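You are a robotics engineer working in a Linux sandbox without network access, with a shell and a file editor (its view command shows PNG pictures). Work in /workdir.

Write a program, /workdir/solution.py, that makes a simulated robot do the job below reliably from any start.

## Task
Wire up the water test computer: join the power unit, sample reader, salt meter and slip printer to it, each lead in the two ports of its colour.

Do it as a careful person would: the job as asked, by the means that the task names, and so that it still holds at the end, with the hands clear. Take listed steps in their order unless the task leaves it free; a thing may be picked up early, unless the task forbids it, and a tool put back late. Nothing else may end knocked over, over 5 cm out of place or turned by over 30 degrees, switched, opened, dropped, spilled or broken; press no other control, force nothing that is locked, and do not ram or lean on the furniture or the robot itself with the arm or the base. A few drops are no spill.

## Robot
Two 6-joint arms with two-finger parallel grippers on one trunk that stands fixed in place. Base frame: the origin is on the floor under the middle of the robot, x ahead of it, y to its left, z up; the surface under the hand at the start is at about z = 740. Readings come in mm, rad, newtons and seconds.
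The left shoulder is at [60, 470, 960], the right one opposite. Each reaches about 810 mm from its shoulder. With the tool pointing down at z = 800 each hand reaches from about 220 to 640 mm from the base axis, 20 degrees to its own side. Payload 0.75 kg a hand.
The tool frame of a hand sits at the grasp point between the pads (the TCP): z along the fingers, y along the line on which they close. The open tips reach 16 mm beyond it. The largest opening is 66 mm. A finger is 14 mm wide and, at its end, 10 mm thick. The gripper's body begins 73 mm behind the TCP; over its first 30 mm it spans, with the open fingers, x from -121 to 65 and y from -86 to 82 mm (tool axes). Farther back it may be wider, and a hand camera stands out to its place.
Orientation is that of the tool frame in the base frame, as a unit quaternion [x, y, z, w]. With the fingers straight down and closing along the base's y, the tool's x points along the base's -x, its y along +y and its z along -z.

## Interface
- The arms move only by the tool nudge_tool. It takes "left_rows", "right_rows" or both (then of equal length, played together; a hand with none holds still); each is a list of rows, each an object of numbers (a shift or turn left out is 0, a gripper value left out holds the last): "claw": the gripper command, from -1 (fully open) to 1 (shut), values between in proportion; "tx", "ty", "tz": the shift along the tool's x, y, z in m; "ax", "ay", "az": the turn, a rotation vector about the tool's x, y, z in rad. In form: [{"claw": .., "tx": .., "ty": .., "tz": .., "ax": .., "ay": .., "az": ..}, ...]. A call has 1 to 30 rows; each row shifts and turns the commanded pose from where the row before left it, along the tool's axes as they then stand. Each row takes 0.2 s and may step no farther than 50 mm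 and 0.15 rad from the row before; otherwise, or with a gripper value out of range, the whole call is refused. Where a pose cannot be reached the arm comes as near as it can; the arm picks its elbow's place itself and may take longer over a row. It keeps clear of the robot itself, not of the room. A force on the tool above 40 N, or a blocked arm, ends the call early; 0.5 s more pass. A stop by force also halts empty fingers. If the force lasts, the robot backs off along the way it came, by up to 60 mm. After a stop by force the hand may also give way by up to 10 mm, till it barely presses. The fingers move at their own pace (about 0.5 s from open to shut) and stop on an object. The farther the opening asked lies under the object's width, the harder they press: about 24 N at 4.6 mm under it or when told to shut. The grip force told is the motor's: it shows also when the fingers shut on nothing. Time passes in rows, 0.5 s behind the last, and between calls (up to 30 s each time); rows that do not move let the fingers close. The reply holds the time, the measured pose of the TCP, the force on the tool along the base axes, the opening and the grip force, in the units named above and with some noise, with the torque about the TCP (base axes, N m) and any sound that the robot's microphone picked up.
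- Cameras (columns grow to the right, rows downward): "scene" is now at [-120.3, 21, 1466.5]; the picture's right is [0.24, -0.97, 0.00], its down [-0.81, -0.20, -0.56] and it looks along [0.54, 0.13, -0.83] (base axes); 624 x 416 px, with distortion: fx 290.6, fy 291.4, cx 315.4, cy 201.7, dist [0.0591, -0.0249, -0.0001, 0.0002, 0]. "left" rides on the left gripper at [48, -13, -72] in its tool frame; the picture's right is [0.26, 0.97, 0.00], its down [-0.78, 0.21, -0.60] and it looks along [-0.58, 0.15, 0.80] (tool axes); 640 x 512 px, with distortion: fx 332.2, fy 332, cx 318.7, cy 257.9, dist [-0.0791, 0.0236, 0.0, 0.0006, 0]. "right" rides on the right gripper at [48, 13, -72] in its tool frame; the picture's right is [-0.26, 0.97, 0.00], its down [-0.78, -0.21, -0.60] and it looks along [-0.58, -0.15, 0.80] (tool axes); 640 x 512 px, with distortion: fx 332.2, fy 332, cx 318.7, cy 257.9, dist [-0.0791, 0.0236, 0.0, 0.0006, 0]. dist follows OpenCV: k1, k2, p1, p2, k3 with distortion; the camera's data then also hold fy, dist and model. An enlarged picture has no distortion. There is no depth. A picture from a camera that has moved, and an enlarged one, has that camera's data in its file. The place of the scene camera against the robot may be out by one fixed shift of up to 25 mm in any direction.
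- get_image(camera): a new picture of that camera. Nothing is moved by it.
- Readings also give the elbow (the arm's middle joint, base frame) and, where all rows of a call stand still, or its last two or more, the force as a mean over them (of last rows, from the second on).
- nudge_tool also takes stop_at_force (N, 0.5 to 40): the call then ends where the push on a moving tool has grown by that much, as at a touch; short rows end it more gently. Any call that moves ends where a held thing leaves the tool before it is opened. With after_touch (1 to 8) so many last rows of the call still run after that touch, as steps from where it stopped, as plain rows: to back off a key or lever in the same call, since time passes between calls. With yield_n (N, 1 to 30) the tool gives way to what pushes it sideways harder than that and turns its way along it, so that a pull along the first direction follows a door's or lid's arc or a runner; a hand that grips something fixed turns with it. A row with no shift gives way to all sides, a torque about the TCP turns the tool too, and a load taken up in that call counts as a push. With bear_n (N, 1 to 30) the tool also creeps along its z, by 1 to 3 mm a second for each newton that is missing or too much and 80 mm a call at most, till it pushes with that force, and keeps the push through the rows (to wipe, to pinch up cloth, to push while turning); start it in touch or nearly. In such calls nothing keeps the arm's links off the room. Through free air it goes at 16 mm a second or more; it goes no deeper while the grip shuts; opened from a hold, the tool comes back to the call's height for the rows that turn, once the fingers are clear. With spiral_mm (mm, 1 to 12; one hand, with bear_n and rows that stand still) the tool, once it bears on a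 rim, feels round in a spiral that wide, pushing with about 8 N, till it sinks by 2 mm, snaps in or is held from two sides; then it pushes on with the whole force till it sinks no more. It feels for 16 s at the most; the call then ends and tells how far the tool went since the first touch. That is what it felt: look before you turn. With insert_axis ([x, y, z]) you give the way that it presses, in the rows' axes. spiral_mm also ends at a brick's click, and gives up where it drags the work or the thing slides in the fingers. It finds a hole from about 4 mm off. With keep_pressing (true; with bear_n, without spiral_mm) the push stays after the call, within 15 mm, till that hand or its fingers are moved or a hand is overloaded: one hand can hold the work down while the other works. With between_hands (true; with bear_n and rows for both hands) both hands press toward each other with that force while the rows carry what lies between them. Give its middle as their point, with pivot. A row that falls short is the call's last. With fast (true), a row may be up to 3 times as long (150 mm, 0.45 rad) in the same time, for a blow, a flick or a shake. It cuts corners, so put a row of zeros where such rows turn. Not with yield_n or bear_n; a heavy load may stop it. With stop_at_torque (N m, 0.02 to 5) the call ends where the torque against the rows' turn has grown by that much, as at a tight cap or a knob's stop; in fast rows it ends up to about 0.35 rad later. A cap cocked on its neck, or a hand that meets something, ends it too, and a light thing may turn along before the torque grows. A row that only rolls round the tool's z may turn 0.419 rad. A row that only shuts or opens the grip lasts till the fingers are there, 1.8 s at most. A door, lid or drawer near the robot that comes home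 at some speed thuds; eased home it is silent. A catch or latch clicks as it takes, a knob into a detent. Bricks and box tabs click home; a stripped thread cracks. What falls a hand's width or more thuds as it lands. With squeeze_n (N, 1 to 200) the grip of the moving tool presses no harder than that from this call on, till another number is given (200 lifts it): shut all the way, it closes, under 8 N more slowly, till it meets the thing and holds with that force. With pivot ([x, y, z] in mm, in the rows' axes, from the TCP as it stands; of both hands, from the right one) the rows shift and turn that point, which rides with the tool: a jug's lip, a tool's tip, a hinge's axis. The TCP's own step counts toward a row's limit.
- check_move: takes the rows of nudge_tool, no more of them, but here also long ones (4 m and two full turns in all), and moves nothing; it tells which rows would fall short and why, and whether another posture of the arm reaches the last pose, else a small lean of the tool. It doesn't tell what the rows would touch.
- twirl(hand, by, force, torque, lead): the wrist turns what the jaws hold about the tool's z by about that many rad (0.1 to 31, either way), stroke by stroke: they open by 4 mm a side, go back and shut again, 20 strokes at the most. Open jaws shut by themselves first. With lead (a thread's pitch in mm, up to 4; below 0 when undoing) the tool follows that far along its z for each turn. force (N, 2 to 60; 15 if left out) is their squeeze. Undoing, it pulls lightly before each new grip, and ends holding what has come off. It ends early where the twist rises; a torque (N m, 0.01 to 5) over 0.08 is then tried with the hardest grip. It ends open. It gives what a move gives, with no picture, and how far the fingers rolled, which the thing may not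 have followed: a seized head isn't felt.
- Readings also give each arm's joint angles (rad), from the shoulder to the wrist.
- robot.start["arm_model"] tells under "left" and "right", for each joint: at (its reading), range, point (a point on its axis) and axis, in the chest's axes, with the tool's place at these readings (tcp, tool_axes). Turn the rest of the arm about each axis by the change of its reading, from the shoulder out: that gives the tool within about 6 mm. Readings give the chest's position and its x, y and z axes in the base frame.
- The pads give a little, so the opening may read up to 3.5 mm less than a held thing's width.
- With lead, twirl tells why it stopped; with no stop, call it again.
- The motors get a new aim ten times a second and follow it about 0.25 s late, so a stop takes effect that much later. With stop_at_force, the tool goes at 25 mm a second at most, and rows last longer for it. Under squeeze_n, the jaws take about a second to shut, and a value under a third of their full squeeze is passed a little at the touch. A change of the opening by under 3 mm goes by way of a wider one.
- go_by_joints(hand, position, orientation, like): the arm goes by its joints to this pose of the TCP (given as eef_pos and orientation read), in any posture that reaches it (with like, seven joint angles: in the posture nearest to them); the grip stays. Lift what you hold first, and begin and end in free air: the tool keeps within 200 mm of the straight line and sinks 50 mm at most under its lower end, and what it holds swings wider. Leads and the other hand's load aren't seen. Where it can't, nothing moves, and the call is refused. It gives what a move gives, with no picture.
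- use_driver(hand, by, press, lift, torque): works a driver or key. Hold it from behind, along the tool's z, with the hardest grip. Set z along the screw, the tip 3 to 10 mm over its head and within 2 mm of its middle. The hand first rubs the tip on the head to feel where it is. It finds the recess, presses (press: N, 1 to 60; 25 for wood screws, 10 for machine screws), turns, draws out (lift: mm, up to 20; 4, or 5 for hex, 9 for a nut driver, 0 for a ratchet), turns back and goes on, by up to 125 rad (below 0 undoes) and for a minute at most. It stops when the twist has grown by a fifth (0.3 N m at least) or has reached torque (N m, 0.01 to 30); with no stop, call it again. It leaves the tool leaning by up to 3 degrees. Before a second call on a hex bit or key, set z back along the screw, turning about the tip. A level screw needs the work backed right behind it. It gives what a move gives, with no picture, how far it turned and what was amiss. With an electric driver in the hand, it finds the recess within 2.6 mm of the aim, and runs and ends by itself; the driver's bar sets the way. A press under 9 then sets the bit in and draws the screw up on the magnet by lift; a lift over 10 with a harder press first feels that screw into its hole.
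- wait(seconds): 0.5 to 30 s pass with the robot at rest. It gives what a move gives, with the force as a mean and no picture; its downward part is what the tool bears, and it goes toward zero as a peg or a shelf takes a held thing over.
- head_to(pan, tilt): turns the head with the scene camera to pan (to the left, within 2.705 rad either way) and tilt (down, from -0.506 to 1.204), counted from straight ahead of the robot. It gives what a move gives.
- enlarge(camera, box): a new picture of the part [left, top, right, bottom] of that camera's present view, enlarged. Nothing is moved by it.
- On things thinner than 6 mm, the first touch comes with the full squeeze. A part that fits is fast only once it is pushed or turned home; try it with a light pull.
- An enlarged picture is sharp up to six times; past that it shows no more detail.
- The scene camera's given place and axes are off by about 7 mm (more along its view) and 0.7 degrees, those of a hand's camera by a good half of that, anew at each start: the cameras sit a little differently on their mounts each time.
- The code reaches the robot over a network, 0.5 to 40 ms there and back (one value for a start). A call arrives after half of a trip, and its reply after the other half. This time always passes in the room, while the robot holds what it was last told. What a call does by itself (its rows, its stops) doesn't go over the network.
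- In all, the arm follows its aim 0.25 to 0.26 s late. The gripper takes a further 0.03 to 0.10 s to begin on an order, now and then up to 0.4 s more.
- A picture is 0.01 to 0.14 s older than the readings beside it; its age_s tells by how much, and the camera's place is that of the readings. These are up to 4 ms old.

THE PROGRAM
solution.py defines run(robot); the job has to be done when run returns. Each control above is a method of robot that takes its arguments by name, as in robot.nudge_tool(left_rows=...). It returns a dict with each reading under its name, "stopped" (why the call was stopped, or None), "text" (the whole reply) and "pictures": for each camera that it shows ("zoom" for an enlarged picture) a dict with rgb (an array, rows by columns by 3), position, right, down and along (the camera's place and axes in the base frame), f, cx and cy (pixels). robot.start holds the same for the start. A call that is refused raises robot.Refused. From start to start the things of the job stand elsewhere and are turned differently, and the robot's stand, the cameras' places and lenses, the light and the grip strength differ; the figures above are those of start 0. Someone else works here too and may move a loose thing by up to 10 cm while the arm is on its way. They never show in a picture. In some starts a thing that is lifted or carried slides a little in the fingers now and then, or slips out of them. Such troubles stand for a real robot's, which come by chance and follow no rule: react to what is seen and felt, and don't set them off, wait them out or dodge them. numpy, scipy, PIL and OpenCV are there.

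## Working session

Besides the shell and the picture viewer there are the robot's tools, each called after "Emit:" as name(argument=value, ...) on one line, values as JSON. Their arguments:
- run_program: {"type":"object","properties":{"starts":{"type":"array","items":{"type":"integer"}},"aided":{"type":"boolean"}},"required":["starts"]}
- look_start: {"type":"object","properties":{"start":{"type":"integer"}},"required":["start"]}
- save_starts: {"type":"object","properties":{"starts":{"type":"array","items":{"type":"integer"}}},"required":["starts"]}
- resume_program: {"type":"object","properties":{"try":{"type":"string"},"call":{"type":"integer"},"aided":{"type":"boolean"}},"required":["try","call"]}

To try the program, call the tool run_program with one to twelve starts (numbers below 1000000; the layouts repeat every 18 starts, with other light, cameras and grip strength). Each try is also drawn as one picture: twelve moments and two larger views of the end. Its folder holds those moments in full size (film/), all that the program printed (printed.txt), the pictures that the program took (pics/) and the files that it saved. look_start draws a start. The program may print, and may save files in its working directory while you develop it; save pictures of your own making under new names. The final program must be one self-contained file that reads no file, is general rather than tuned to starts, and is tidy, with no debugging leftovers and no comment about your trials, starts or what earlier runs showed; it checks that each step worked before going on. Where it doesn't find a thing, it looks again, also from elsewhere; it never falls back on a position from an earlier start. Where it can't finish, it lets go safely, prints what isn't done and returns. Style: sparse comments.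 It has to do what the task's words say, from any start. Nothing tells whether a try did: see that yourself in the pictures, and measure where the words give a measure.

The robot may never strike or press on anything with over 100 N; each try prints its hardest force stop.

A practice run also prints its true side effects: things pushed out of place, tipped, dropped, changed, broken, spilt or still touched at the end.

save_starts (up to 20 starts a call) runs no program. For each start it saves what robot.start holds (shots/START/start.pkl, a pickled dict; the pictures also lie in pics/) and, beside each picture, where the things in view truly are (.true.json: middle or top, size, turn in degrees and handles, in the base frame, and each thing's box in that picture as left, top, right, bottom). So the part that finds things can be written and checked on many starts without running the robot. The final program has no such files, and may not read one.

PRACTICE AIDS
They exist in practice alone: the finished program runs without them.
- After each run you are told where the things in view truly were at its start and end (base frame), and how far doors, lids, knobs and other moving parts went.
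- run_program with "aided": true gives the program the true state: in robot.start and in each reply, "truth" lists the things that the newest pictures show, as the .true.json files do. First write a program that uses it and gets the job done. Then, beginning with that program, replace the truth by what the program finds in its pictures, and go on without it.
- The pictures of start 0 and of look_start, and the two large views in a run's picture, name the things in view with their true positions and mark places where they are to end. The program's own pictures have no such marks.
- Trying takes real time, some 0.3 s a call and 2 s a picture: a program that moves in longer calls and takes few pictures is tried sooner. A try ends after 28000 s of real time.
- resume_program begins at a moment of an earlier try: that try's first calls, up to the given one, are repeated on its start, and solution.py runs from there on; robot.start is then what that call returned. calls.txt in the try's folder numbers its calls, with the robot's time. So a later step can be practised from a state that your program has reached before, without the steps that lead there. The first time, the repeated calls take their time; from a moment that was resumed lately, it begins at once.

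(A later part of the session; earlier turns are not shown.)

```bash
cd /workdir; cat src/a_geom.py src/c_arm.py src/d_bench.py
```

```text
"""Wires up the water test computer: eight plugs into the ports of their colours."""
import itertools

import cv2
import numpy as np
from scipy import ndimage
from scipy.spatial.transform import Rotation

TABLE = 740.0
DEVICES = {"black": "power unit", "blue": "sample reader", "red": "salt meter", "yellow": "slip printer"}
COLOURS = tuple(DEVICES)
DEVICE_TOP = {"black": 826, "blue": 843, "red": 820, "yellow": 870}
COMPUTER_TOP = 815
# The plate that the arms stand on.
PLATE_FRONT, PLATE_UNDERSIDE, PLATE_TOP = 181, 790, 850

# Plug frame: origin in the middle of the body, x toward the pin, z up.
BODY = np.array([15.0, 9.0, 7.5])
BODY_ROUND = 2.9
BOOT = ((-15.0, 4.87), (-25.0, 3.13))
PIN = {"black": (10.0, 2.3, 2.3), "red": (14.0, 1.8, 1.8), "blue": (9.0, 6.0, 2.3), "yellow": (13.0, 6.0, 4.0)}
FLAT_PINS = ("blue", "yellow")

# Port frame: origin in the middle of the hole's mouth, x into the device, z up.
DISC = 15.0
PORT_HEIGHT = 40.0
HOLE = {"black": (3.2, 3.2), "red": (2.2, 2.2), "blue": (6.5, 2.8), "yellow": (6.5, 4.5)}

# Finger corners as (x, outward from the pad, z) in the tool frame: at the tip, and 40 mm behind it.
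FINGER = np.array([[5, 0, 16], [-5, 0, 16], [5, 1.5, 16], [-5, 1.5, 16],
                   [12.8, 3.7, -24], [-19, 3.7, -24], [12.8, 19.5, -24], [-12.8, 19.5, -24]])
HAND = np.array([(x, y, z) for z, xs in ((-73, np.linspace(-121, 65, 13)), (-125, (-121, 75)))
                 for x in xs for y in (-86, -30, 30, 86)])

# Points round a lying plug that the fingers may pass, by (x, y, z) in its frame.
AROUND = np.stack(np.meshgrid(np.arange(-30, 40.0), np.arange(-14, 15), np.arange(0, 31, 5), indexing="ij"), -1)

# Points at a lead's height all over the table.
MAP_STEP = 1.5
MAP = np.stack(np.meshgrid(np.arange(100, 620, MAP_STEP), np.arange(-600, 660, MAP_STEP), [TABLE + 3], indexing="ij"), -1)[:, :, 0]


class Trouble(Exception):
    """A step did not work out."""


def pose(position=(0, 0, 0), axes=None):
    T = np.eye(4)
    T[:3, 3] = position
    if axes is not None:
        T[:3, :3] = axes
    return T


def turn(x=0.0, y=0.0, z=0.0):
    return pose(axes=Rotation.from_euler("xyz", [x, y, z], degrees=True).as_matrix())


def shift(x=0.0, y=0.0, z=0.0):
    return pose((x, y, z))


def inv(T):
    return pose(-T[:3, :3].T @ T[:3, 3], T[:3, :3].T)


def apply(T, points):
    if T.ndim > 2:
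        return points @ T[:, :3, :3].transpose(0, 2, 1) + T[:, None, :3, 3]
    return np.asarray(points, float) @ T[:3, :3].T + T[:3, 3]


def to_vector(T):
    return np.r_[T[:3, 3], Rotation.from_matrix(T[:3, :3]).as_rotvec()]


def from_vector(v):
    return pose(v[:3], Rotation.from_rotvec(v[3:]).as_matrix())


def heading(T):
    return np.degrees(np.arctan2(T[..., 1, 0], T[..., 0, 0]))


def wrap(degrees):
    return (degrees + 180) % 360 - 180


def unit(v):
    return v / np.maximum(np.linalg.norm(v, axis=-1, keepdims=True), 1e-9)


def hand_axes(yaw, tilt):
    """Fingers down, leaning forward by tilt toward the heading yaw."""
    return turn(z=yaw) @ turn(y=180 - tilt)


def ring(count):
    angles = np.arange(count) * 2 * np.pi / count
    return np.column_stack([np.cos(angles), np.sin(angles)])


def corners(half):
    return np.array(list(itertools.product((-1, 1), repeat=3))) * np.asarray(half, float)


def raised(T, height):
    return shift(z=height) @ T


def level(T):
    return pose(T[:3, 3]) @ turn(z=heading(T))


def on_the_table(plug):
    return raised(plug, TABLE + BODY[2] - plug[2, 3])


def distance(a, b):
    return np.linalg.norm(a[..., :3, 3] - b[..., :3, 3], axis=-1)


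def excess(x):
    return np.maximum(x, 0) ** 2


PARK = (290, 480, 980)
CRUISE, HIGH, OVERHEAD, LANE = 818.0, 965.0, 885.0, 65.0
# Of each joint, in N mm per rad.
STIFFNESS = 1000 * np.array([160, 165, 300, 110, 180, 90])


class Arm:
    """One arm: kinematics, moves that allow for the joints' friction, and its camera."""

    def __init__(self, robot, side):
        self.robot, self.side = robot, side
        self.sign = 1 if side == "left" else -1
        model, chest = robot.start["arm_model"][side], np.array(robot.start["chest position"])
        self.used = [i for i, axis in enumerate(model["axis"]) if np.any(axis)]
        self.zero, self.limits, self.axes, self.points = (
            np.array(model[key], float)[self.used] for key in ("at", "range", "axis", "point"))
        self.axes, self.points = unit(self.axes), self.points + chest
        self.zero_tool = pose(model["tcp"] + chest, Rotation.from_matrix(np.transpose(model["tool_axes"])).as_matrix())
        self.links = np.linalg.norm(np.diff([*self.points[[1, 2, 4]], self.zero_tool[:3, 3]], axis=0), axis=1)
        self.lens = robot.start["pictures"][side]
        self.mount = None
        # From the scene camera's frame to the frame of this arm's readings.
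        self.frame = np.eye(4)
        self.front = np.inf
        # The held plug's pose in the tool frame; where it lay, and its colour.
        self.held, self.taken = None, None
        self.snapped = False
        self.read(robot.start)
        self.command = self.tool

    def forward(self, joints):
        T, axes, points = np.eye(4), [], []
        for axis, point, angle in zip(self.axes, self.points, joints - self.zero):
            axes.append(T[:3, :3] @ axis)
            points.append(apply(T, point))
            R = cv2.Rodrigues(axis * angle)[0]
            T = T @ pose(point - R @ point, R)
        T = T @ self.zero_tool
        return T, np.vstack([np.cross(axes, T[:3, 3] - points).T, np.transpose(axes)])

    def solve(self, target, seed=None):
        """Joint angles for a tool pose, and by how many mm they miss it."""
        joints = np.array(self.joints if seed is None else seed, float)
        weight = np.repeat([1, 200], 3)
        for _ in range(40):
            T, J = self.forward(joints)
            miss = np.r_[target[:3, 3] - T[:3, 3], cv2.Rodrigues(target[:3, :3] @ T[:3, :3].T)[0].ravel()] * weight
            if np.linalg.norm(miss) < 0.01:
                break
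            J = J * weight[:, None]
            step = J.T @ np.linalg.solve(J @ J.T + 9 * np.eye(6), miss)
            joints = np.clip(joints + step * min(1, 0.4 / np.abs(step).max()), *self.limits.T)
        return joints, np.linalg.norm(miss)

    def stretch(self, tools):
        """The wrist's distance from the shoulder, as a share of the most that it can be."""
        wrist = tools[..., :3, 3] - self.links[2] * tools[..., :3, 2]
        return np.linalg.norm(wrist - self.points[1], axis=-1) / self.links[:2].sum()

    def strain(self, tools):
        """How awkward these tool poses are for the joints and for the plate that the arms stand on."""
        upper, fore, hand = self.links
        along = tools[:, :3, 2]
        way = tools[:, :3, 3] - hand * along - self.points[1]
        span, out = np.linalg.norm(way, axis=1), unit(way * [1, 1, 0])
        slope = np.arcsin(way[:, 2] / span) - np.arccos(np.clip((span ** 2 + fore ** 2 - upper ** 2) / (2 * span * fore), -1, 1))
        outward, sideways = np.sum(along * out, 1), np.abs(np.cross(out, along)[:, 2])
        ahead = outward * np.cos(slope) + along[:, 2] * np.sin(slope)
        bend = outward * np.sin(slope) - along[:, 2] * np.cos(slope)
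        yaw = wrap(heading(tools) + 180)
        roll = np.maximum(np.abs(yaw - np.degrees(np.arctan2(out[:, 1], out[:, 0]))), np.abs(yaw) + 20)
        body = apply(tools, HAND)
        plate = np.minimum(PLATE_FRONT + 9 - body[..., 0], PLATE_TOP - body[..., 2]).max(1)
        plate = np.maximum(plate, PLATE_FRONT + 9 - apply(tools, fingers(62))[..., 0].min(1))
        return (excess((self.stretch(tools) - 0.92) / 0.018) + excess((0.3 - bend - 0.5 * sideways) / 0.08)
                + excess((-0.2 - ahead) / 0.06) + excess((roll - 105) / 14) + excess(plate / 5))

    def read(self, reply):
        self.tool = pose(reply[self.side + "_eef_pos"], Rotation.from_quat(reply[self.side + "_orientation"]).as_matrix())
        self.width, self.force = reply[self.side + "_width"], np.array(reply[self.side + "_ft_force"])
        self.joints = self.solve(self.tool, np.array(reply[self.side + "_joint angles"])[self.used])[0]

    def lead(self):
        """How far each joint's command is ahead of the joint."""
        return self.solve(self.command)[0] - self.joints

    def band(self, tool):
        """The leads (falling, rising) within which friction keeps each joint still."""
        reach = np.linalg.norm(tool[:2, 3] - self.points[1, :2])
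        return np.array([[-3, -13 - 0.032 * reach, -8, -2.7, -5, -3], [3, 7, 6, 2.7, 5, 3]]) / 1000

    def rows(self, path, pace=25.0):
        rows, last = [], self.command
        for target in path:
            start, swing = last, to_vector(inv(last) @ target)[3:]
            way = target[:3, 3] - start[:3, 3]
            count = int(max(np.linalg.norm(way) / pace, np.linalg.norm(swing) / max(0.12, pace / 400))) + 1
            for share in np.arange(1, count + 1) / count:
                now = pose(start[:3, 3] + share * way, start[:3, :3] @ Rotation.from_rotvec(share * swing).as_matrix())
                step = to_vector(inv(last) @ now) / [1000, 1000, 1000, 1, 1, 1]
                rows.append(dict(zip(("tx", "ty", "tz", "ax", "ay", "az"), step.tolist())))
                last = now
        return rows

    def can_follow(self, path):
        try:
            return "fall short" not in self.robot.check_move(**{self.side + "_rows": self.rows(path, 250)[:30]})["text"]
        except self.robot.Refused:
            return False

    def send(self, rows, **options):
        try:
            reply = self.robot.nudge_tool(**{self.side + "_rows": rows}, **options)
        except self.robot.Refused as refusal:
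            raise Trouble(f"the {self.side} arm refused a move: {refusal}")
        self.read(reply)
        self.snapped |= "snap" in "".join(line for line in reply["text"].splitlines() if "heard" in line)
        if reply["stopped"] or "commanded pose" in reply["text"]:
            self.command = self.tool
        if self.held is not None and self.width < 11:
            self.held = None
            raise Trouble("the plug slipped out of the fingers")
        return reply["stopped"]

    def drive(self, path, pace=25.0, opening=None, rest=0):
        """Commands these poses in turn, as they are."""
        rows = self.rows(path, pace) + [{}] * rest
        if opening is not None:
            rows[0]["claw"] = 1 - opening / 33
        self.command = path[-1]
        for first in range(0, len(rows), 30):
            stopped = self.send(rows[first:first + 30])
            if stopped:
                raise Trouble(f"the {self.side} arm was stopped: {stopped}")

    def move(self, *targets, pace=25.0, opening=None, rest=0, free=True):
        """Moves through these poses, commanding each joint beyond its goal by its friction band."""
        path, goal, lead = [], self.joints, self.lead()
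        for target in targets:
            before, goal = goal, self.solve(target, goal)[0]
            band = self.band(target)
            lead = np.where(np.abs(goal - before) < 0.0008, np.clip(lead, *band), np.where(goal > before, band[1], band[0]))
            path.append(target @ inv(self.forward(goal)[0]) @ self.forward(goal + lead)[0])
        self.drive(path, pace, opening, rest)
        if distance(self.tool, targets[-1]) > 30:
            self.command = self.tool
            raise Trouble(f"the {self.side} arm fell short")
        if free:
            # The true command is never told; what the joints did shows where it must be.
            lead, way = self.lead(), self.joints - before
            moved = (np.abs(way) > 0.003) & (way * (goal - before) > 0)
            likely = np.where(moved, np.where(way > 0, band[1], band[0]), np.clip(lead, *band))
            self.command = (self.command @ inv(self.forward(self.joints + lead)[0])
                            @ self.forward(self.joints + lead + 0.75 * (likely - lead))[0])

    def press(self, target, force):
        """Pushes with this force from this pose. A mere step ahead would push along the line from the shoulder."""
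        goal = self.solve(target)[0]
        T, J = self.forward(goal)
        band = self.band(target)
        way = np.linalg.lstsq(J, np.r_[force, 0, 0, 0], rcond=None)[0]
        lead = np.where(way > 0, band[1], band[0]) + J[:3].T @ force / STIFFNESS
        self.drive([target @ inv(T) @ self.forward(goal + lead)[0]], pace=8, rest=2)

    def above(self, T, height):
        """The pose raised to this height, or as far toward it as is easy for the arm."""
        poses = np.array([raised(T, max(0, z - T[2, 3])) for z in np.linspace(CRUISE, height, 8)])
        strain = self.strain(poses)
        return poses[np.flatnonzero(strain < strain[0] + 2)[-1]]

    def travel(self, target, opening=None, height=CRUISE):
        """Goes there at a height that clears the leads, and along a lane that clears the devices."""
        ends = [self.above(T, height) for T in (self.tool, target)]
        lane = []
        if abs(target[1, 3] - self.tool[1, 3]) > 25:
            for T in ends:
                T = shift(min(0, self.front - LANE - T[0, 3])) @ T
                body = apply(T, HAND)
                lane.append(raised(T, np.max(OVERHEAD - body[body[:, 0] > self.front - 10, 2], initial=0)))
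        path = [self.tool]
        for T in (ends[0], *lane, ends[1]):
            if min(distance(T, path[-1]), distance(T, target)) > 4:
                path.append(T)
        self.move(*path[1:], target, pace=35, opening=opening)

    def park(self):
        home = pose(np.multiply(PARK, (1, self.sign, 1))) @ hand_axes(0, 0)
        if distance(self.tool, home) > 25:
            self.travel(home)

    def grip(self, opening):
        if opening:
            self.held = None
        return self.send([{"claw": 1 - opening / 33}])

    def picture(self, box):
        return self.robot.enlarge(camera=self.side, box=[int(v) for v in box])["pictures"]["zoom"]

    def calibrate(self):
        """Finds where the camera truly sits from how it sees the fingers against the table."""
        best = -1
        for yaw in (0, -45, 45):
            self.move(pose((330, 200 * self.sign, 905)) @ hand_axes(yaw, -10), pace=40, opening=34)
            shots = []
            for opening in (34, 66):
                self.grip(opening)
                view = View(self.picture((120, 80, 520, 400)))
                view.camera = inv(self.tool) @ view.given
                shots.append((view, self.width))
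            mount, support = fit_mount(shots)
            note("calibration", self.side, support, to_vector(inv(view.camera) @ mount))
            if support > best:
                best, self.mount = support, mount
            if best > 0.85:
                return

    def look(self, point, radius):
        """A view round this point, so many mm to each side, with the fingers masked."""
        c = apply(inv(self.tool @ self.mount), point)
        size = np.array(self.lens["rgb"].shape[1::-1])
        scale = self.lens["f"] / max(c[2], 30)
        half = size / 2 * np.clip(2 * radius * scale / size[1], 1 / 6, 1)
        middle = np.clip(c[:2] * scale + [self.lens["cx"], self.lens["cy"]], half, size - half)
        view = View(self.picture(np.r_[middle - half, middle + half]), self.tool @ self.mount)
        view.hide_fingers(self.tool, self.width)
        return view


LEAD, SIDE_ROOM, PENNED = 440.0, 55.0, 40.0
# How far before the devices a plug still lies safely on the table.
DEEPEST = 225.0


class Port:
    def __init__(self, colour, place):
        self.colour, self.place = colour, place
        self.on_computer = self.filled = False
        self.failures = self.waits = 0
        # Spots where its plug was laid down to be gripped anew.
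        self.relays = []
        self.plug = self.insertion = None
        self.last_plug = place

    def __str__(self):
        return f"the {self.colour} port of the {'computer' if self.on_computer else DEVICES[self.colour]}"


class Bench:
    """What the cameras show of ports and leads, in the scene camera's frame."""

    def __init__(self, robot, arms):
        self.robot, self.arms = robot, arms
        self.ports, self.views, self.loose = [], [], {}
        # What the hand cameras saw from close by: (colour, pose, whether a plug lay there).
        self.sightings = []

    def ports_of(self, colour):
        return sorted((p for p in self.ports if p.colour == colour), key=lambda p: p.place[1, 3])

    def depth(self, points):
        """How far behind the devices' faces these points lie."""
        xs, ys = np.transpose([p.place[:2, 3] for p in self.ports])
        return points[..., 0] - xs[np.argmin(np.abs(points[..., 1:2] - ys), -1)]

    def on_table(self, points):
        ys, depth = [p.place[1, 3] for p in self.ports], self.depth(points)
        return (depth < -18) & (depth > -360) & (points[..., 1] > min(ys) - 170) & (points[..., 1] < max(ys) + 200)

    def intrusion(self, ports, points):
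        """By how many mm a plug lying at these points is in the way of leads in these ports."""
        worst = np.full(points.shape[:-1], -SIDE_ROOM)
        for colour in {p.colour for p in ports}:
            ends = np.array([p.place[:2, 3] for p in ports if p.colour == colour])
            (x, y), half = ends.mean(0), np.ptp(ends[:, 1]) / 2
            aside = np.abs(points[..., 1] - y)
            # A lead that is in at both ends hangs as half an ellipse.
            bow = (2 * LEAD / np.pi - half) * np.sqrt(np.maximum(1 - (aside / (half + 45)) ** 2, 0)) * (half > 0)
            worst = np.maximum(worst, np.minimum(half + SIDE_ROOM - aside, 85 + np.maximum(bow, 80) - x + points[..., 0]))
        return worst

    def hemming(self, point):
        """By how many mm a plug lying there is within the reach of finished leads."""
        return self.intrusion([port for port in self.ports if all(p.filled for p in self.ports_of(port.colour))], point)

    def crowding(self, tools):
        """How close the hand comes to table, devices and seated plugs in these tool poses."""
        body = apply(tools, HAND)
        room = body[..., 2] - TABLE - 12
        for port in self.ports:
            x, y = np.moveaxis(body[..., :2] - port.place[:2, 3], -1, 0)
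            half, top = (50, COMPUTER_TOP) if port.on_computer else (80, DEVICE_TOP[port.colour])
            top = np.where(port.on_computer & (x > 95), 1020, np.minimum(top, 845 + x))
            room = np.where((np.abs(y) < half) & (x > -10), np.minimum(room, body[..., 2] - top), room)
            if port.filled:
                room = np.where((np.abs(y) < 32) & (x > -55), np.minimum(room, body[..., 2] - 785), room)
        return excess((15 - room.min(1)) / 5) + excess((self.depth(apply(tools, fingers(30))).max(1) + 8) / 2.5)

    def scene_views(self, x, ys=(390, 30, -330), half=(84, 56)):
        for arm in self.arms:
            arm.park()
        middles = self.scene.project([[x, y, TABLE] for y in ys])
        boxes = np.clip(np.hstack([middles - half, middles + half]), 0, np.tile(self.scene.size, 2))
        return [View(self.robot.enlarge(camera="scene", box=[int(v) for v in box])["pictures"]["zoom"]) for box in boxes]

    def hand_views(self, stands):
        """Views from above the table's near side, from each (sideways offset, tilt) of each arm."""
        views = []
        for arm in self.arms:
            for y, tilt in stands:
                arm.move(pose((285, y * arm.sign, 935)) @ hand_axes(0, tilt), pace=45, opening=66)
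                views.append(arm.look(arm.tool[:3, 3], 500))
                views[-1].camera = inv(arm.frame) @ views[-1].camera
                views[-1].hide_plate(30)
            arm.park()
        return views

    def find_ports(self):
        found, views = {}, []
        for attempt in range(4):
            if attempt < 3:
                self.robot.head_to(pan=0.03 + 0.05 * attempt, tilt=0.95 - 0.04 * attempt)
                self.scene = View(self.robot.get_image(camera="scene")["pictures"]["scene"])
                views += self.scene_views(520) if attempt == 0 else self.scene_views(540, range(-450, 600, 200), (60, 40))
            else:
                views += self.hand_views(((400, 0), (200, 0)))
            found = {c: distinct([f for view in views for f in search_ports(view, c) if f[0] > 0.85], 70) for c in COLOURS}
            if all(len(pair) >= 2 for pair in found.values()):
                break
        self.ports = [Port(c, place) for c, pair in found.items() if len(pair) >= 2 for _, place in pair[:2]]
        if not self.ports:
            raise Trouble("no pair of ports was found")
        middle = np.median([p.place[1, 3] for p in self.ports])
        for colour in {p.colour for p in self.ports}:
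            min(self.ports_of(colour), key=lambda p: abs(p.place[1, 3] - middle)).on_computer = True
        self.set_lanes()
        note("ports", [p.place for p in self.ports])

    def set_lanes(self):
        for arm in self.arms:
            arm.front = min(p.place[0, 3] for p in self.ports) + arm.frame[0, 3]

    def check_ports(self):
        """Follows ports that have moved, and notices plugs that have come out."""
        for colour in COLOURS:
            free = distinct([f for view in self.views for f in search_ports(view, colour)], 30)
            for port in self.ports_of(colour):
                score, place = max((f for f in free if distance(f[1], port.place) < 125), key=lambda f: f[0], default=(0, None))
                if port.filled and score > 0.96: note("filled port scores", str(port), score)
                if score > 1.1:
                    if port.filled: note("CAME OUT", str(port))
                    port.filled = False
                    if distance(place, port.place) > 6:
                        note("PORT MOVED", str(port), place)
                        port.place = pose(place[:3, 3], port.place[:3, :3])

    def find_plugs(self, views, colour):
        seated = [p.place[:3, 3] for p in self.ports_of(colour) if p.filled]
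        allowed = lambda p: self.on_table(p) and all(np.linalg.norm(p - end) < 560 for end in seated)
        astray = lambda plug: max(min(distance(plug, p.place) for p in self.ports_of(colour)) - 300, 0) / 1000
        found = distinct([(score - astray(plug), plug) for view in views for score, plug in search_plugs(view, colour, allowed)], 28)
        for seen_colour, seen, there in self.sightings:
            for k, (score, plug) in enumerate(found):
                if seen_colour == colour and distance(seen, plug) < 20:
                    found[k] = (max(score, 0.75), seen) if there else (score - 0.2, plug)
        return sorted(found, key=lambda f: -f[0])

    def verify(self, colour, plug):
        """Has a hand camera look at what may be a plug."""
        self.sightings.append((colour, plug, False))
        view = self.view_of(plug[:3, 3], 110)
        view.hide_plate(30)
        found = search_plugs(view, colour, lambda p: np.linalg.norm(p - plug[:3, 3]) < 55)
        note("verify", colour, plug, found[:2])
        if found and found[0][0] > 0.52:
            self.sightings[-1] = colour, pose(plug[:3, 3], found[0][1][:3, :3]), True

    def survey(self):
        """Looks the bench over; where plugs are missing, the hands look too."""
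        self.views = self.scene_views(np.median([p.place[0, 3] for p in self.ports]) - 105)
        for view in self.views:
            view.hide_plate(-12)
        self.check_ports()
        self.set_lanes()
        extra = []
        for colour in COLOURS:
            wanted = sum(not p.filled for p in self.ports_of(colour))
            found = self.find_plugs(self.views, colour) if wanted else []
            for score, plug in found[:wanted + 1]:
                known = any(c == colour and distance(seen, plug) < 20 for c, seen, _ in self.sightings)
                if score <= 0.7 and not known and sum(s > 0.7 for s, _ in found) < wanted:
                    self.verify(colour, plug)
                    found = self.find_plugs(self.views, colour)
            if sum(score > 0.7 for score, _ in found) < wanted:
                extra = extra or self.hand_views(((400, -25), (140, -25)))
                found = self.find_plugs(self.views + extra, colour)
            if wanted: note("loose", colour, found[:3])
            self.loose[colour] = [plug for score, plug in found[:wanted] if score > 0.5]

    def strain(self, arm, tools):
        """How awkward these tool poses are; beyond AWKWARD they are not to be tried."""
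        tools = np.reshape(tools, (-1, 4, 4))
        return arm.strain(arm.frame @ tools) + self.crowding(tools)

    def view_of(self, point, radius=500):
        """A hand camera's view that has this point of the table clear of the fingers and of the plate."""
        stands = []
        for arm, yaw, tilt, away in itertools.product(self.arms, range(-60, 61, 20), range(-55, -14, 10), (220, 260, 300)):
            axes = hand_axes(yaw, tilt)
            tool = pose(point - apply(axes @ arm.mount, away * unit(np.array([0, -0.42, 1])))) @ axes
            x, _, z = (tool @ arm.mount)[:3, 3]
            nearest = x - (x - PLATE_FRONT) * (z - TABLE) / (z - PLATE_UNDERSIDE)
            cost = 3 * self.strain(arm, tool)[0] + excess((nearest + 70 - point[0]) / 15) + (300 - away) / 40 + abs(yaw) / 60
            stands.append((cost, arm, arm.frame @ tool))
        stands.sort(key=lambda stand: stand[0])
        for cost, arm, tool in stands[:10]:
            if arm.can_follow([tool]):
                note("stand", point, cost, arm.side, tool, np.degrees(np.arcsin(np.hypot(*tool[:2, 2]))))
                arm.move(tool, pace=45, opening=66)
                view = arm.look(apply(arm.frame, point), radius)
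                view.camera = inv(arm.frame) @ view.camera
                arm.park()
                return view
        raise Trouble("no hand camera reaches over the leads")

    def crossings(self, pair, plugs, plausible):
        """The upper colour at each crossing of two leads behind these plugs, the nearest to the plugs first."""
        bright, dark = sorted(pair, key=lambda colour: colour == "black")
        middle, best = np.mean([plug[:3, 3] for plug in plugs], 0), []
        for back in (170, 90):
            view = self.view_of(np.mean([apply(plug, [-back, 0, 0]) for plug in plugs], 0))
            gaps = search_gaps(view, bright, dark, self.on_table)
            found = [(dark, gap) for gap in gaps]
            found += [(bright, place) for place in search_crossings(view, bright, dark, self.on_table)
                      if all(np.linalg.norm(place - gap) > 35 for gap in gaps)]
            note("crossings", found)
            if found and plausible(len(found)):
                best = found
                break
            best = best or found
        return [upper for upper, place in sorted(best, key=lambda f: np.linalg.norm(f[1] - middle))]

    def clear_spots(self, plug, colour):
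        """Poses at which this plug could be laid down, how much is in the way at each, and over how much it would be swept."""
        seen = {c: np.max([table_map(view, view.likeness(c)) for view in self.views], 0) > 0.6 for c in COLOURS}
        x, y, _ = np.moveaxis(apply(inv(plug), MAP), -1, 0)
        own = seen.pop(colour) & ((np.abs(y) > 40 - 0.25 * x) | (x > 40))
        back = np.median([p.place[0, 3] for p in self.ports]) - MAP[..., 0]
        taken = np.any([own, *seen.values()], 0) & self.on_table(MAP) & (back < DEEPEST + 45)
        room = map_distance(taken)
        room_at = lambda points: sample_at(room, (points[..., 1::-1] - MAP[0, 0, 1::-1]) / MAP_STEP)
        places = MAP[::8, ::12][back[::8, ::12] < DEEPEST] * [1, 1, 0] + [0, 0, TABLE + BODY[2]]
        places = places[(self.depth(places) < -65) & self.on_table(places + [0, 120, 0]) & self.on_table(places - [0, 120, 0])]
        # Other leads that the plug, or its lead behind it, would be swept over.
        ways = np.stack([np.linspace(apply(plug, [-back, 0, 0]), places - [0.3 * back, 0, 0], 60) for back in (0, 50, 100)], 1)
        over = np.any((room_at(ways) < 4) & (np.linalg.norm(ways - ways[0], axis=-1) > 12), 0).sum(0)
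        spots = np.tile([turn(z=yaw) for yaw in range(-90, 91, 18)], (len(places), 1, 1, 1))
        spots[..., :3, 3] = places[:, None]
        over, spots = np.repeat(over, spots.shape[1]), spots.reshape(-1, 4, 4)
        along = apply(spots, np.array([[x, 0, 0] for x in (-16, -4, 8, 22)], float))
        others = [other for plugs in self.loose.values() for other in plugs if distance(other, plug) > 20]
        close = sum(excess((62 - distance(spots, other)) / 7) for other in others)
        return spots, excess((30 - room_at(along).min(1)) / 8) + close + (heading(spots) / 35) ** 2, over
```

```bash
cd /workdir; cat src/b_vision.py
```

```text
class View:
    """An enlarged (undistorted) picture, white-balanced, with the camera's pose."""

    def __init__(self, picture, camera=None):
        self.f = picture["f"]
        self.centre = np.array([picture["cx"], picture["cy"]])
        self.given = pose(picture["position"], Rotation.from_matrix(
            np.column_stack([picture["right"], picture["down"], picture["along"]])).as_matrix())
        self.camera = self.given if camera is None else camera
        rgb = cv2.GaussianBlur(picture["rgb"].astype(np.float32), (0, 0), 1.0)
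        sample = rgb[::4, ::4].reshape(-1, 3) + 1
        sample = sample[sample.mean(1) > np.percentile(sample.mean(1), 30)]
        chroma = np.log(sample[:, ::2] / sample[:, 1:2])
        cast = np.median(chroma, 0)
        for width in (0.3, 0.15, 0.1):
            near = np.linalg.norm(chroma - cast, axis=1) < width
            cast = np.median(chroma[near], 0) if near.any() else cast
        self.rgb = rgb / np.exp([cast[0], 0, cast[1]]).astype(np.float32)
        self.grey = self.rgb.mean(2)
        bright = np.clip((rgb[..., :2].min(2) - 150) / 100, 0, 1) * ndimage.maximum_filter(rgb[..., :2].min(2) > 245, 5)
        self.glare = cv2.morphologyEx(bright, cv2.MORPH_TOPHAT, np.ones((25, 25)))
        self.size = np.array(self.grey.shape[::-1])
        self.hidden = np.zeros(self.grey.shape, np.uint8)

    def project(self, points):
        c = apply(inv(self.camera), points)
        return c[..., :2] / np.maximum(c[..., 2:], 1) * self.f + self.centre

    def scale(self, points):
        """Pixels per mm at these points."""
        return self.f / np.maximum(apply(inv(self.camera), points)[..., 2], 1)

    def ray(self, pixels):
        flat = (np.asarray(pixels, float) - self.centre) / self.f
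        return np.concatenate([flat, np.ones_like(flat[..., :1])], -1) @ self.camera[:3, :3].T

    def at_height(self, pixels, z):
        ray, eye = self.ray(pixels), self.camera[:3, 3]
        return eye + ray * (z - eye[2]) / np.minimum(ray[..., 2:], -1e-3)

    def shows(self, pixels):
        inside = np.all((pixels > 3) & (pixels < self.size - 4), -1)
        return inside & (sample_at(self.hidden, pixels) == 0)

    def hide_plate(self, margin):
        eye = self.camera[:3, 3]
        edge = max(PLATE_FRONT + (PLATE_FRONT - eye[0]) * (z - TABLE) / (eye[2] - z) for z in (PLATE_TOP, PLATE_UNDERSIDE))
        pixels = np.moveaxis(np.indices(self.grey.shape)[::-1], 0, -1)
        self.hidden[self.at_height(pixels, TABLE)[..., 0] < edge + margin] = 255

    def hide_fingers(self, tool, width):
        for side in (-1, 1):
            c = finger(side, width)
            pixels = self.project(apply(tool, np.vstack([c[:4], c[:4] + 1.5 * (c[4:] - c[:4])])))
            cv2.fillConvexPoly(self.hidden, cv2.convexHull(pixels.astype(np.int32)), 255)
        margin = int(1.0 * self.scale(tool[:3, 3])) | 1
        self.hidden = cv2.dilate(self.hidden, np.ones((margin, margin), np.uint8))

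    def hide_plug(self, T, colour):
        self.hidden[silhouette(self, T, colour)] = 255

    def bluish(self):
        """Black plastic is slightly blue, which shadows are not."""
        r, _, b = np.moveaxis(cv2.GaussianBlur(self.rgb, (0, 0), 1.0), -1, 0)
        return np.clip(np.log((b + 4) / (r + 4)), -0.05, 0.15)

    def tint(self, colour):
        """An image that is high on that colour and falls off at its edge."""
        r, g, b = np.moveaxis(self.rgb, -1, 0)
        if colour == "black":
            return 250 * self.bluish() - 45 * np.log(self.grey + 4)
        if colour == "yellow":
            # Glare washes yellow out to white.
            plain = np.minimum(r, g) - b
            return np.maximum(plain, self.glare * cv2.dilate(plain, np.ones((25, 25))))
        return r - np.maximum(g, b) if colour == "red" else b - np.maximum(r, g) / 2 - r / 2

    def tints(self, colour):
        """The tint as it is and, since glare may whiten a whole edge, with such streaks filled in."""
        plain, kernel = self.tint(colour), np.ones((25, 25))
        streaks, full = cv2.morphologyEx(self.rgb.min(2), cv2.MORPH_TOPHAT, kernel), cv2.dilate(plain, kernel)
        if colour == "black":
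            return plain, plain + np.clip(streaks / 30 - 0.2, 0, 1) * (full - plain)
        return plain, np.maximum(plain, np.clip(streaks / 50 - 0.3, 0, 1) * full)

    def likeness(self, colour):
        """From 0 to 1, how much each pixel looks like a lead of that colour."""
        if colour != "black":
            return np.clip((self.tint(colour) / (self.rgb.max(2) + 15) - 0.12) / 0.2, 0, 1)
        scale = np.clip(self.scale(self.at_height(self.size / 2, TABLE)), 0.9, 6.8)
        span = int(6 * scale) | 1
        closed = lambda small: ndimage.grey_erosion(ndimage.grey_closing(np.pad(small, span), span)[span:-span, span:-span], 3)
        shade = 1 - self.grey / (coarsely(closed, self.grey) + 1)
        bluish = self.bluish()
        bluish += np.minimum(coarsely(closed, -bluish), 0)
        # Blue things tinge the table round them.
        tinged = coarsely(lambda small: ndimage.gaussian_filter(small, scale), self.likeness("blue"))
        bluish = np.minimum(bluish, np.maximum(0.15 - 2 * tinged, 0.01))
        dull = np.clip((0.35 - np.ptp(self.rgb, axis=2) / (self.rgb.max(2) + 15)) / 0.1, 0, 1)
        return np.clip((np.maximum(shade, 0.22) + 4 * bluish - 0.46) / 0.16, 0, 1) * dull


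def coarsely(work, image):
    """Does this work on the image at an eighth of its size."""
    small = cv2.resize(image, None, fx=0.125, fy=0.125, interpolation=cv2.INTER_AREA)
    return cv2.resize(work(small), image.shape[::-1], interpolation=cv2.INTER_LINEAR)


def sample_at(image, pixels):
    pixels = np.asarray(pixels)
    return ndimage.map_coordinates(image, [pixels[..., 1], pixels[..., 0]], order=1, mode="nearest")


def finger(side, width):
    return (FINGER + [0, width / 2, 0]) * [1, side, 1]


def fingers(width):
    return np.vstack([finger(side, width) for side in (-1, 1)])


def find_edges(image, pixels, normals, reach):
    """Offset along each normal to where the image falls most steeply, and by how much it falls."""
    steps = np.arange(-np.ceil(reach) - 2, np.ceil(reach) + 2.1, 0.5)
    profile = sample_at(image, pixels[:, None] + steps[None, :, None] * normals[:, None])
    fall, steps = profile[:, :-6] - profile[:, 6:], steps[3:-3]
    best = np.argmax((fall * np.exp(-0.5 * (steps / (1.2 * reach)) ** 2))[:, 1:-1], 1) + 1
    rows = np.arange(len(best))
    for _ in range(3):
        climb = (fall[rows, best + 1] > fall[rows, best]).astype(int) - (fall[rows, best - 1] > fall[rows, best])
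        best = np.clip(best + climb, 1, len(steps) - 2)
    a, b, c = (fall[rows, best + k] for k in (-1, 0, 1))
    peak = (b >= a) & (b >= c)
    return steps[best] + np.clip(0.25 * (c - a) / np.maximum(2 * b - a - c, 1e-6), -0.5, 0.5), b * peak


class Fit:
    """A pose moved till a model's outlines lie on the picture's edges.

    parts holds (view, image, outline); outline(view, pose) gives model points and their outward
    image normals. prior is the expected pose, spread its doubt in mm and degrees along its own axes.
    """

    def __init__(self, start, parts, spread, reaches=(3, 2, 1.2, 0.8, 0.5, 0.5), prior=None):
        prior = start if prior is None else prior
        pull = 1 / np.r_[spread[:3], np.radians(spread[3:])]
        self.pose, self.count, self.support, self.doubt = start, 0, 0.0, np.array(spread, float)
        for reach in reaches:
            slopes, gaps, weights = (np.concatenate(x) for x in zip(*(self.measure(*p, reach) for p in parts)))
            if len(gaps) < 8:
                self.count, self.support = 0, 0.0
                return
            off, step = to_vector(inv(prior) @ self.pose), np.zeros(6)
            for tolerance in reach * np.array([0.6, 0.4, 0.3, 0.2, 0.2]):
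                w = weights / (1 + ((gaps - slopes @ step) / tolerance) ** 2) ** 2 / (0.1 + 0.3 * reach) ** 2
                system = slopes.T @ (slopes * w[:, None]) + np.diag(pull ** 2)
                step = np.linalg.solve(system, slopes.T @ (w * gaps) - pull ** 2 * off)
            self.pose = self.pose @ from_vector(step)
        self.count = len(gaps)
        self.support = float(np.mean((weights > 0.25) * np.exp(-0.5 * ((gaps - slopes @ step) / 0.25) ** 2)))
        self.doubt = np.sqrt(np.diag(np.linalg.inv(system))) * np.repeat([1, np.degrees(1)], 3)

    def measure(self, view, image, outline, reach):
        points, normals = outline(view, self.pose)
        seen = view.shows(view.project(apply(self.pose, points)))
        points, normals = points[seen], normals[seen]
        if len(points) < 3:
            return np.zeros((0, 6)), np.zeros(0), np.zeros(0)
        pixels = view.project(apply(self.pose, points))
        scale = view.scale(apply(self.pose, points).mean(0))
        offsets, strengths = find_edges(image, pixels, normals, max(reach * scale, 1.5))
        moved = [view.project(apply(self.pose @ from_vector(1e-4 * e), points)) - pixels for e in np.eye(6)]
        slopes = np.column_stack([np.sum(m * normals, 1) for m in moved]) / 1e-4
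        weights = np.clip(strengths / max(0.5 * np.percentile(strengths, 70), 6), 0, 1) ** 2
        weights *= view.shows(pixels + offsets[:, None] * normals)
        return slopes / scale, offsets / scale, weights


def along_edges(view, T, edges, inside, spacing=1.0):
    """Points along straight model edges, with image normals that point away from the point inside."""
    points, normals = [], []
    for a, b in edges:
        count = max(1, int(round(np.linalg.norm(b - a) / spacing)))
        pa, pb, pc = view.project(apply(T, [a, b, inside]))
        normal = unit((pb - pa)[::-1] * [1, -1])
        points.append(a + (b - a) * (np.arange(count)[:, None] + 0.5) / count)
        normals.append(np.tile(normal * np.sign(normal @ (pa - pc)), (count, 1)))
    return np.vstack(points), np.vstack(normals)


def finger_outline(width):
    def outline(view, T):
        found = []
        for side in (-1, 1):
            c = finger(side, width)
            edges = [(c[0], c[2]), (c[1], c[1] + 0.6 * (c[5] - c[1])), (c[2], c[2] + 0.6 * (c[6] - c[2]))]
            if side * inv(T)[1] @ view.camera[:, 3] < width / 2 - 3:
                edges.append((c[0], c[1]))
            found.append(along_edges(view, T, edges, c[[0, 1, 2, 5, 6]].mean(0)))
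        return tuple(np.vstack(x) for x in zip(*found))
    return outline


def plug_solids(view, T, colour):
    """Point clouds whose hulls are the body, the boot, the lead's first stretch and the pin."""
    eye = unit(apply(inv(T), view.camera[:3, 3]))
    across = unit(np.cross(eye, [0.8, 0.6, 0]))
    ball = ring(12) @ np.array([across, np.cross(eye, across)]) * BODY_ROUND
    body = (corners(BODY - BODY_ROUND)[:, None] + ball).reshape(-1, 3)
    boot, lead = (np.vstack([np.column_stack([np.full(12, x), ring(12) * r]) for x, r in ends])
                  for ends in (BOOT, ((BOOT[1][0], 3.5), (-45, 4.0))))
    length, wide, high = PIN[colour]
    return body, boot, lead, corners((length / 2, wide, high)) + [BODY[0] + length / 2, 0, 0]


def silhouette(view, T, colour, parts=slice(None)):
    mask = np.zeros_like(view.hidden)
    for solid in plug_solids(view, T, colour)[parts]:
        outline = cv2.convexHull(view.project(apply(T, solid)).astype(np.int32))
        cv2.fillConvexPoly(mask, outline, 1)
        cv2.polylines(mask, [outline], True, 1, int(1.6 * view.scale(T[:3, 3])) + 1)
    return mask > 0


def hull(pixels):
    return cv2.convexHull(pixels.astype(np.float32), returnPoints=False).ravel()


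def plug_outline(colour, foremost=np.inf):
    def outline(view, T):
        solids = plug_solids(view, T, colour)
        pixels = [view.project(apply(T, s)) for s in solids]
        orders = [hull(p) for p in pixels]
        margin = 0.6 * view.scale(T[:3, 3])
        from_front = apply(inv(T), view.camera[:3, 3])[0] > BODY[0]
        found = []
        for k in (0, 1):
            loop = solids[k][orders[k]]
            edges = [(a, b) for a, b in zip(loop, np.roll(loop, 1, 0)) if np.linalg.norm(a - b) > 0.5]
            points, normals = along_edges(view, T, edges, loop.mean(0))
            keep = points[:, 0] < foremost
            for other in (1 - k, 2, 3)[:2 + from_front]:
                shape = pixels[other][orders[other]].astype(np.float32)
                keep &= [cv2.pointPolygonTest(shape, tuple(p), True) < -margin
                         for p in view.project(apply(T, points))]
            found.append((points[keep], normals[keep]))
        return tuple(np.vstack(x) for x in zip(*found))
    return outline


def oval_outline(wide, high, count):
    def outline(view, T):
        points = np.column_stack([np.zeros(count), ring(count) * [wide, high]])
        pixels = view.project(apply(T, points))
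        normals = unit((np.roll(pixels, 1, 0) - np.roll(pixels, -1, 0))[:, ::-1] * [1, -1])
        return points, normals * np.sign(np.sum(normals * (pixels - pixels.mean(0)), 1))[:, None]
    return outline


def hole_outline(colour):
    wide, high = HOLE[colour]
    if colour not in FLAT_PINS:
        return oval_outline(wide, high, 24)
    edges = [(np.array([0, -wide + 0.7, s * high]), np.array([0, wide - 0.7, s * high])) for s in (-1, 1)]
    edges += [(np.array([0, s * wide, -high + 0.7]), np.array([0, s * wide, high - 0.7])) for s in (-1, 1)]
    return lambda view, T: along_edges(view, T, edges, np.zeros(3), 0.5)


def slide(T, parts, offsets):
    """Of the pose shifted by each of these offsets, the one whose outlines meet the most edge."""
    score = np.zeros(len(offsets))
    for view, image, outline in parts:
        points, normals = outline(view, T)
        blur = max(0.4 * view.scale(T[:3, 3]), 1)
        soft = cv2.GaussianBlur(image, (0, 0), blur)
        slopes = [cv2.Sobel(soft, cv2.CV_32F, *d, scale=blur / 8) for d in ((1, 0), (0, 1))]
        pixels = view.project(apply(T, points)[None] + offsets[:, None])
        seen = view.shows(pixels)
        gx, gy = (sample_at(s, pixels) for s in slopes)
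        fall = -(gx * normals[:, 0] + gy * normals[:, 1])
        score += np.sum(seen * np.maximum(fall, 0) ** 3 / (gx ** 2 + gy ** 2 + 1) / (np.abs(fall) + 4), 1)
    return pose(offsets[np.argmax(score)]) @ T


def grid(*spans):
    """All offsets within (reach, step) along each axis."""
    axes = [np.arange(-int(reach / step), int(reach / step) + 1) * step for reach, step in spans]
    return np.stack(np.meshgrid(*axes), -1).reshape(-1, len(spans)).astype(float)


def fit_mount(shots):
    """The hand camera's true place in the tool frame, from (view, opening) pictures of the fingers."""
    parts = [(view, -view.grey, finger_outline(width)) for view, width in shots]
    start = slide(np.eye(4), parts, grid((14, 1.4), (14, 1.4), (14, 1.4)))
    fit = Fit(start, parts, (10, 10, 10, 0.5, 0.5, 0.5), (2, 1.5, 1, 0.6, 0.5, 0.5), np.eye(4))
    return inv(fit.pose) @ shots[0][0].camera, fit.support


def plug_template(view, T, colour, zoom):
    """Weights round the plug's middle: positive on body, boot and lead, negative just outside."""
    size = int(44 * view.scale(T[:3, 3]) * zoom)
    middle = view.project(T[:3, 3])
    masks = np.zeros((5, 2 * size + 1, 2 * size + 1), np.uint8)
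    core = corners((7, 1.3, 1.3)) + [BOOT[1][0] - 7, 0, 0]
    for mask, solid in zip(masks, (*plug_solids(view, T, colour), core)):
        pixels = (view.project(apply(T, solid)) - middle) * zoom + size
        cv2.fillConvexPoly(mask, cv2.convexHull(np.round(pixels * 8).astype(np.int32)), 1, shift=3)
    body, boot, lead, pin, core = masks > 0
    gap = cv2.distanceTransform((~(body | boot)).astype(np.uint8), cv2.DIST_L2, 3) * 44 / size
    rim = (gap > 1) & (gap < 6) & ~lead & ~(pin & (colour == "black"))
    parts = ((0.72, body), (0.16, boot & ~body), (0.12, core & ~body & ~boot), (-0.9, rim))
    return sum(weight * mask / max(mask.sum(), 1) for weight, mask in parts).astype(np.float32)


def search_plugs(view, colour, allowed, guess=None):
    """Lying plugs of this colour at allowed places, as (score, pose), the best first."""
    height = TABLE + BODY[2] if guess is None else guess[2, 3]
    scale = view.scale(view.at_height(view.size / 2, height) if guess is None else guess[:3, 3])
    zoom = min(1.0, 1.2 / scale)
    small, unknown = (cv2.resize(image.astype(np.float32), None, fx=zoom, fy=zoom, interpolation=cv2.INTER_AREA)
                      for image in (view.likeness(colour) * (view.hidden == 0), view.hidden > 0))
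    mass = cv2.GaussianBlur(small, (0, 0), 5 * scale * zoom)
    blob = mass - 0.6 * cv2.GaussianBlur(small, (0, 0), 16 * scale * zoom)
    peaks = np.argwhere((blob == ndimage.maximum_filter(blob, 11)) & (mass > 0.55))
    peaks = peaks[np.argsort(-blob[tuple(peaks.T)])][:, ::-1]
    places = view.at_height((peaks + 0.5) / zoom - 0.5, height)
    pad = int(150 * scale * zoom)
    padded = cv2.copyMakeBorder(small + 0.4 * unknown, pad, pad, pad, pad, cv2.BORDER_CONSTANT, value=0.4)

    def match(peak, place, yaw):
        template = plug_template(view, pose(place) @ turn(z=yaw), colour, zoom)
        play = 12
        low, high = peak + pad - len(template) // 2 - play, peak + pad + len(template) // 2 + play + 1
        scores = cv2.matchTemplate(padded[low[1]:high[1], low[0]:high[0]], template, cv2.TM_CCORR)
        _, score, _, at = cv2.minMaxLoc(scores)
        score -= 0.08 * (abs(wrap(yaw - (0 if guess is None else heading(guess)))) > 100)
        return score, pose(view.at_height((peak + at - play + 0.5) / zoom - 0.5, height)) @ turn(z=yaw)

    found = []
    for peak, place in [c for c in zip(peaks, places) if allowed(c[1]) and view.scale(c[1]) < 2.4 * scale][:8]:
        rough = max((match(peak, place, yaw) for yaw in range(0, 360, 15)), key=lambda m: m[0])[1]
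        found.append(max((match(peak, place, heading(rough) + d) for d in range(-9, 10, 3)), key=lambda m: m[0]))
    return distinct([f for f in found if f[0] > 0.4], 17)


def distinct(found, gap):
    kept = []
    for item in sorted(found, key=lambda f: -f[0]):
        if all(np.linalg.norm(item[1][:3, 3] - other[1][:3, 3]) > gap for other in kept):
            kept.append(item)
    return kept


def first_good(fits, enough):
    """Of these fits, the first that is good enough, or else the best."""
    best = next(fits)
    while best.support < enough and (fit := next(fits, None)):
        best = fit if fit.support > best.support + 0.06 else best
    return best


def fit_plug(view, colour, guess, spread):
    """A lying plug. Its top face alone looks like a whole plug farther off, so other starts are tried too."""
    def fits():
        sight = unit(view.camera[:3, 3] - guess[:3, 3])
        for search, image in itertools.product((False, True), view.tints(colour)):
            parts = [(view, image, plug_outline(colour))]
            for start in (guess, pose(12 * sight) @ guess):
                start = slide(start, parts, grid((12, 1), (12, 1), (0, 1))) if search else start
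                yield Fit(start, parts, spread, (4, 3, 2, 1.2, 0.8, 0.5, 0.5))
    return first_good(fits(), 0.9)


def fit_held(view, colour, guess, search=False):
    """The plug between the pads, where it can only have slid and pitched."""
    parts = [(view, view.tint(colour), plug_outline(colour))]
    spread, reaches = (3, 0.7, 3, 1, 4, 1), (3, 2, 1.2, 0.8, 0.5, 0.5)
    best = Fit(guess, parts, spread, reaches)
    # The front may merge with the disc behind it; where the rear fits, nothing has slid far.
    rear = [(view, parts[0][1], plug_outline(colour, -8))]
    if search and best.support < 0.75 and Fit(guess, rear, (2, 0.7, 2, 1, 3, 1), reaches[1:]).support < 0.63:
        offsets = grid((12, 1), (0, 1), (9, 1)) @ guess[:3, :3].T
        fits = [Fit(slide(guess @ turn(y=pitch), parts, offsets), parts, spread, reaches[1:]) for pitch in range(-30, 31, 10)]
        best = max([best] + fits, key=lambda fit: fit.support * min(fit.count, 50) - 18 * abs(to_vector(inv(guess) @ fit.pose)[4]))
    return best


def lead_shadow(view, colour, plug):
    """For each point of AROUND a lying plug, whether this view leaves room for a lead there."""
    whole, pin = (silhouette(view, plug, colour, parts) for parts in (slice(None), slice(3, None)))
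    masks = [view.likeness(c) * ~(whole if c == colour else pin & (c == "black")) for c in COLOURS]
    image = np.pad(np.max([*masks, view.hidden > 0], 0), 1, constant_values=1)
    return sample_at(image, view.project(apply(plug, AROUND)) + 1)


def port_parts(view, colour):
    pale = -view.rgb.min(2)
    hole = pale if colour in ("black", "blue", "red") else -view.grey
    return [(view, pale, oval_outline(DISC, DISC, 90)), (view, hole, hole_outline(colour))]


def disc_likeness(view, colour, white_share=15):
    if colour != "black":
        return view.likeness(colour)
    dull = np.ptp(view.rgb, axis=2) < 0.3 * (view.rgb.max(2) + 15)
    return np.clip(2.2 - 3 * view.grey / np.percentile(view.grey, 100 - white_share), 0, 1) * dull


def fit_port(view, colour, guess, reach, spread, least=30):
    parts = port_parts(view, colour)
    sight = unit(guess[:3, 3] - view.camera[:3, 3])
    across = unit(np.cross(sight, [0, 0, 1]))
    offsets = grid((reach, 2.5), (reach, 1.0), (reach, 1.0)) @ [sight, across, np.cross(sight, across)]
    start = slide(guess, [(view, parts[0][1], oval_outline(DISC, DISC, 36))], offsets)
    rough = Fit(start, parts[:1], spread, (1.5, 1, 0.7), guess)
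    fit = Fit(rough.pose, parts, spread, (0.8, 0.6, 0.5, 0.5), guess)
    within = view.project(apply(fit.pose, np.column_stack([np.zeros(48), ring(48) * 11])))
    within = within[view.shows(within)]
    if fit.count < least or len(within) < 8 or np.mean(sample_at(disc_likeness(view, colour, 0.5), within)) < 0.5:
        fit.support = 0.0
    return fit


def search_ports(view, colour):
    """Free ports of this colour on upright faces toward the robot, as (score, pose)."""
    height = TABLE + PORT_HEIGHT
    pale = view.rgb.min(2)
    inside = disc_likeness(view, colour)
    middle = view.at_height(view.size / 2, height)
    half = int(18 * view.scale(middle))

    def band(radius):
        mask = np.zeros((2 * half + 1, 2 * half + 1), np.float32)
        pixels = view.project(middle + np.column_stack([np.zeros(48), ring(48) * radius])) - view.project(middle)
        np.add.at(mask, tuple(np.clip(np.round(pixels + half).astype(int), 0, 2 * half).T[::-1]), 1 / 48)
        return mask

    response = cv2.filter2D(pale, -1, band(DISC + 0.7) - band(DISC - 3.5)) * cv2.filter2D(inside, -1, band(11))
    peaks = np.argwhere((response == ndimage.maximum_filter(response, half)) & (response > 5))
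    found = []
    for peak in sorted(peaks, key=lambda p: -response[tuple(p)])[:8]:
        guess = pose(view.at_height(peak[::-1], height))
        fit = Fit(guess, [(view, -pale, oval_outline(DISC - 0.4, DISC - 0.4, 48))], (25, 25, 25, 1, 1, 7), (3, 2, 1.5))
        points = np.column_stack([np.zeros(48), ring(48)])
        rim, within = (view.project(apply(fit.pose, points * r)) for r in (DISC + 0.6, DISC - 3.5))
        step = sample_at(pale, rim) - sample_at(pale, within)
        score = np.mean((step > max(0.35 * np.median(step), 12)) * sample_at(inside, within) * view.shows(rim))
        if score > 0.6:
            found.append((score + 0.2 * fit.support, pose(view.at_height(view.project(fit.pose[:3, 3]), height))))
    return found


def table_map(view, image):
    """The image as seen from straight above, on the points of MAP."""
    return cv2.remap((image * (view.hidden == 0)).astype(np.float32), view.project(MAP).astype(np.float32), None,
                     cv2.INTER_LINEAR)


def map_distance(mask):
    return ndimage.distance_transform_edt(~mask) * MAP_STEP


def search_gaps(view, colour, over, allowed):
    """Where the lead of this colour is broken by the lead of another that lies over it."""
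    tint, grey = table_map(view, view.tint(colour)), table_map(view, view.grey)
    masks = {c: table_map(view, view.likeness(c)) > 0.6 for c in COLOURS[1:] if c != over}
    labels, count = ndimage.label(masks.pop(colour) & (tint > 0.5 * ndimage.maximum_filter(tint, 9)), np.ones((3, 3)))
    pieces = [map_distance(labels == k) for k in range(1, count + 1) if np.sum(labels == k) > 45]
    clear = (map_distance(np.any([grey < 1, *masks.values()], 0)) > 4) & (grey < 0.75 * ndimage.maximum_filter(grey, 9)) & allowed(MAP)
    spans = [np.maximum(a, b) + 100 * ~clear for a, b in itertools.combinations(pieces, 2)]
    return [MAP.reshape(-1, 3)[span.argmin()] for span in spans if span.min() < 8]


def search_crossings(view, bright, dark, allowed):
    """Where these two leads cross: round such a place their colours take turns."""
    masks = {colour: table_map(view, view.likeness(colour)) > 0.6 for colour in COLOURS[1:]}
    grey = table_map(view, view.grey)
    masks["black"] = (grey < 0.68 * ndimage.grey_closing(grey, 7)) & (map_distance(np.any([grey < 1, *masks.values()], 0)) > 3.5)
    cells = np.argwhere((map_distance(masks[bright]) < 3) & (map_distance(masks[dark]) < 16) & allowed(MAP))
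    signs, votes = masks[bright] * 1.0 - masks[dark], np.zeros(MAP.shape[:2])
    for cell, radius in itertools.product(cells, (11, 15, 19, 24, 30, 36)):
        around = sample_at(signs, cell[::-1] + ring(150) * radius / MAP_STEP)
        around = around[np.abs(around) > 0.5] > 0
        votes[tuple(cell)] += np.sum(around != np.roll(around, 1)) == 4
    labels, count = ndimage.label(ndimage.binary_dilation(votes >= 3, iterations=5))
    spots = [votes * (labels == k) for k in range(1, count + 1)]
    return [MAP[spot == spot.max()].mean(0) for spot in spots if np.sum(spot >= 3) > 5]


def fit_seated(view, colour, guess, reach):
    """A port with a plug in it: the fits of the port's rim and of the plug."""
    hidden = view.hidden.copy()
    rim = [(view, -view.rgb.min(2), oval_outline(DISC - 0.2, DISC - 0.2, 72))]
    sight = unit(guess[:3, 3] - view.camera[:3, 3])
    across = unit(np.cross(sight, [0, 0, 1]))
    place = slide(guess, rim, grid((reach, 0.7), (reach, 0.7)) @ [across, np.cross(sight, across)])
    view.hide_plug(place @ shift(-BODY[0]), colour)
    port = Fit(place, rim, (6, 6, 6, 1, 1, 3), (1.5, 1, 0.8))
    view.hidden = hidden
    parts = [(view, view.tint(colour), plug_outline(colour))]
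    place = slide(port.pose @ shift(-BODY[0] - 5), parts, grid((7, 0.5), (2, 0.5)) @ port.pose[:3, :2].T)
    return port, Fit(place, parts, (5, 0.7, 0.2, 1, 0.5, 4), (1.5, 1, 0.8))


def front_gap(view, port):
    """How far a plug stands off its port, from its front edge, which is lighter than the port behind it."""
    sight = unit(apply(inv(port), view.camera[:3, 3]) * [1, 0, 1])
    edge = [-BODY_ROUND, 0, BODY[2] - BODY_ROUND] + BODY_ROUND * np.cross([0, 1, 0], sight)
    gaps = np.arange(-2, 12, 0.1)
    points = edge + np.array([[(-gap, y, 0) for y in range(-4, 5)] for gap in gaps])
    shade = np.log(sample_at(view.grey, view.project(apply(port, points))).mean(1) + 10)
    return gaps[np.argmax(ndimage.gaussian_filter1d(shade, 4, order=1))]
```

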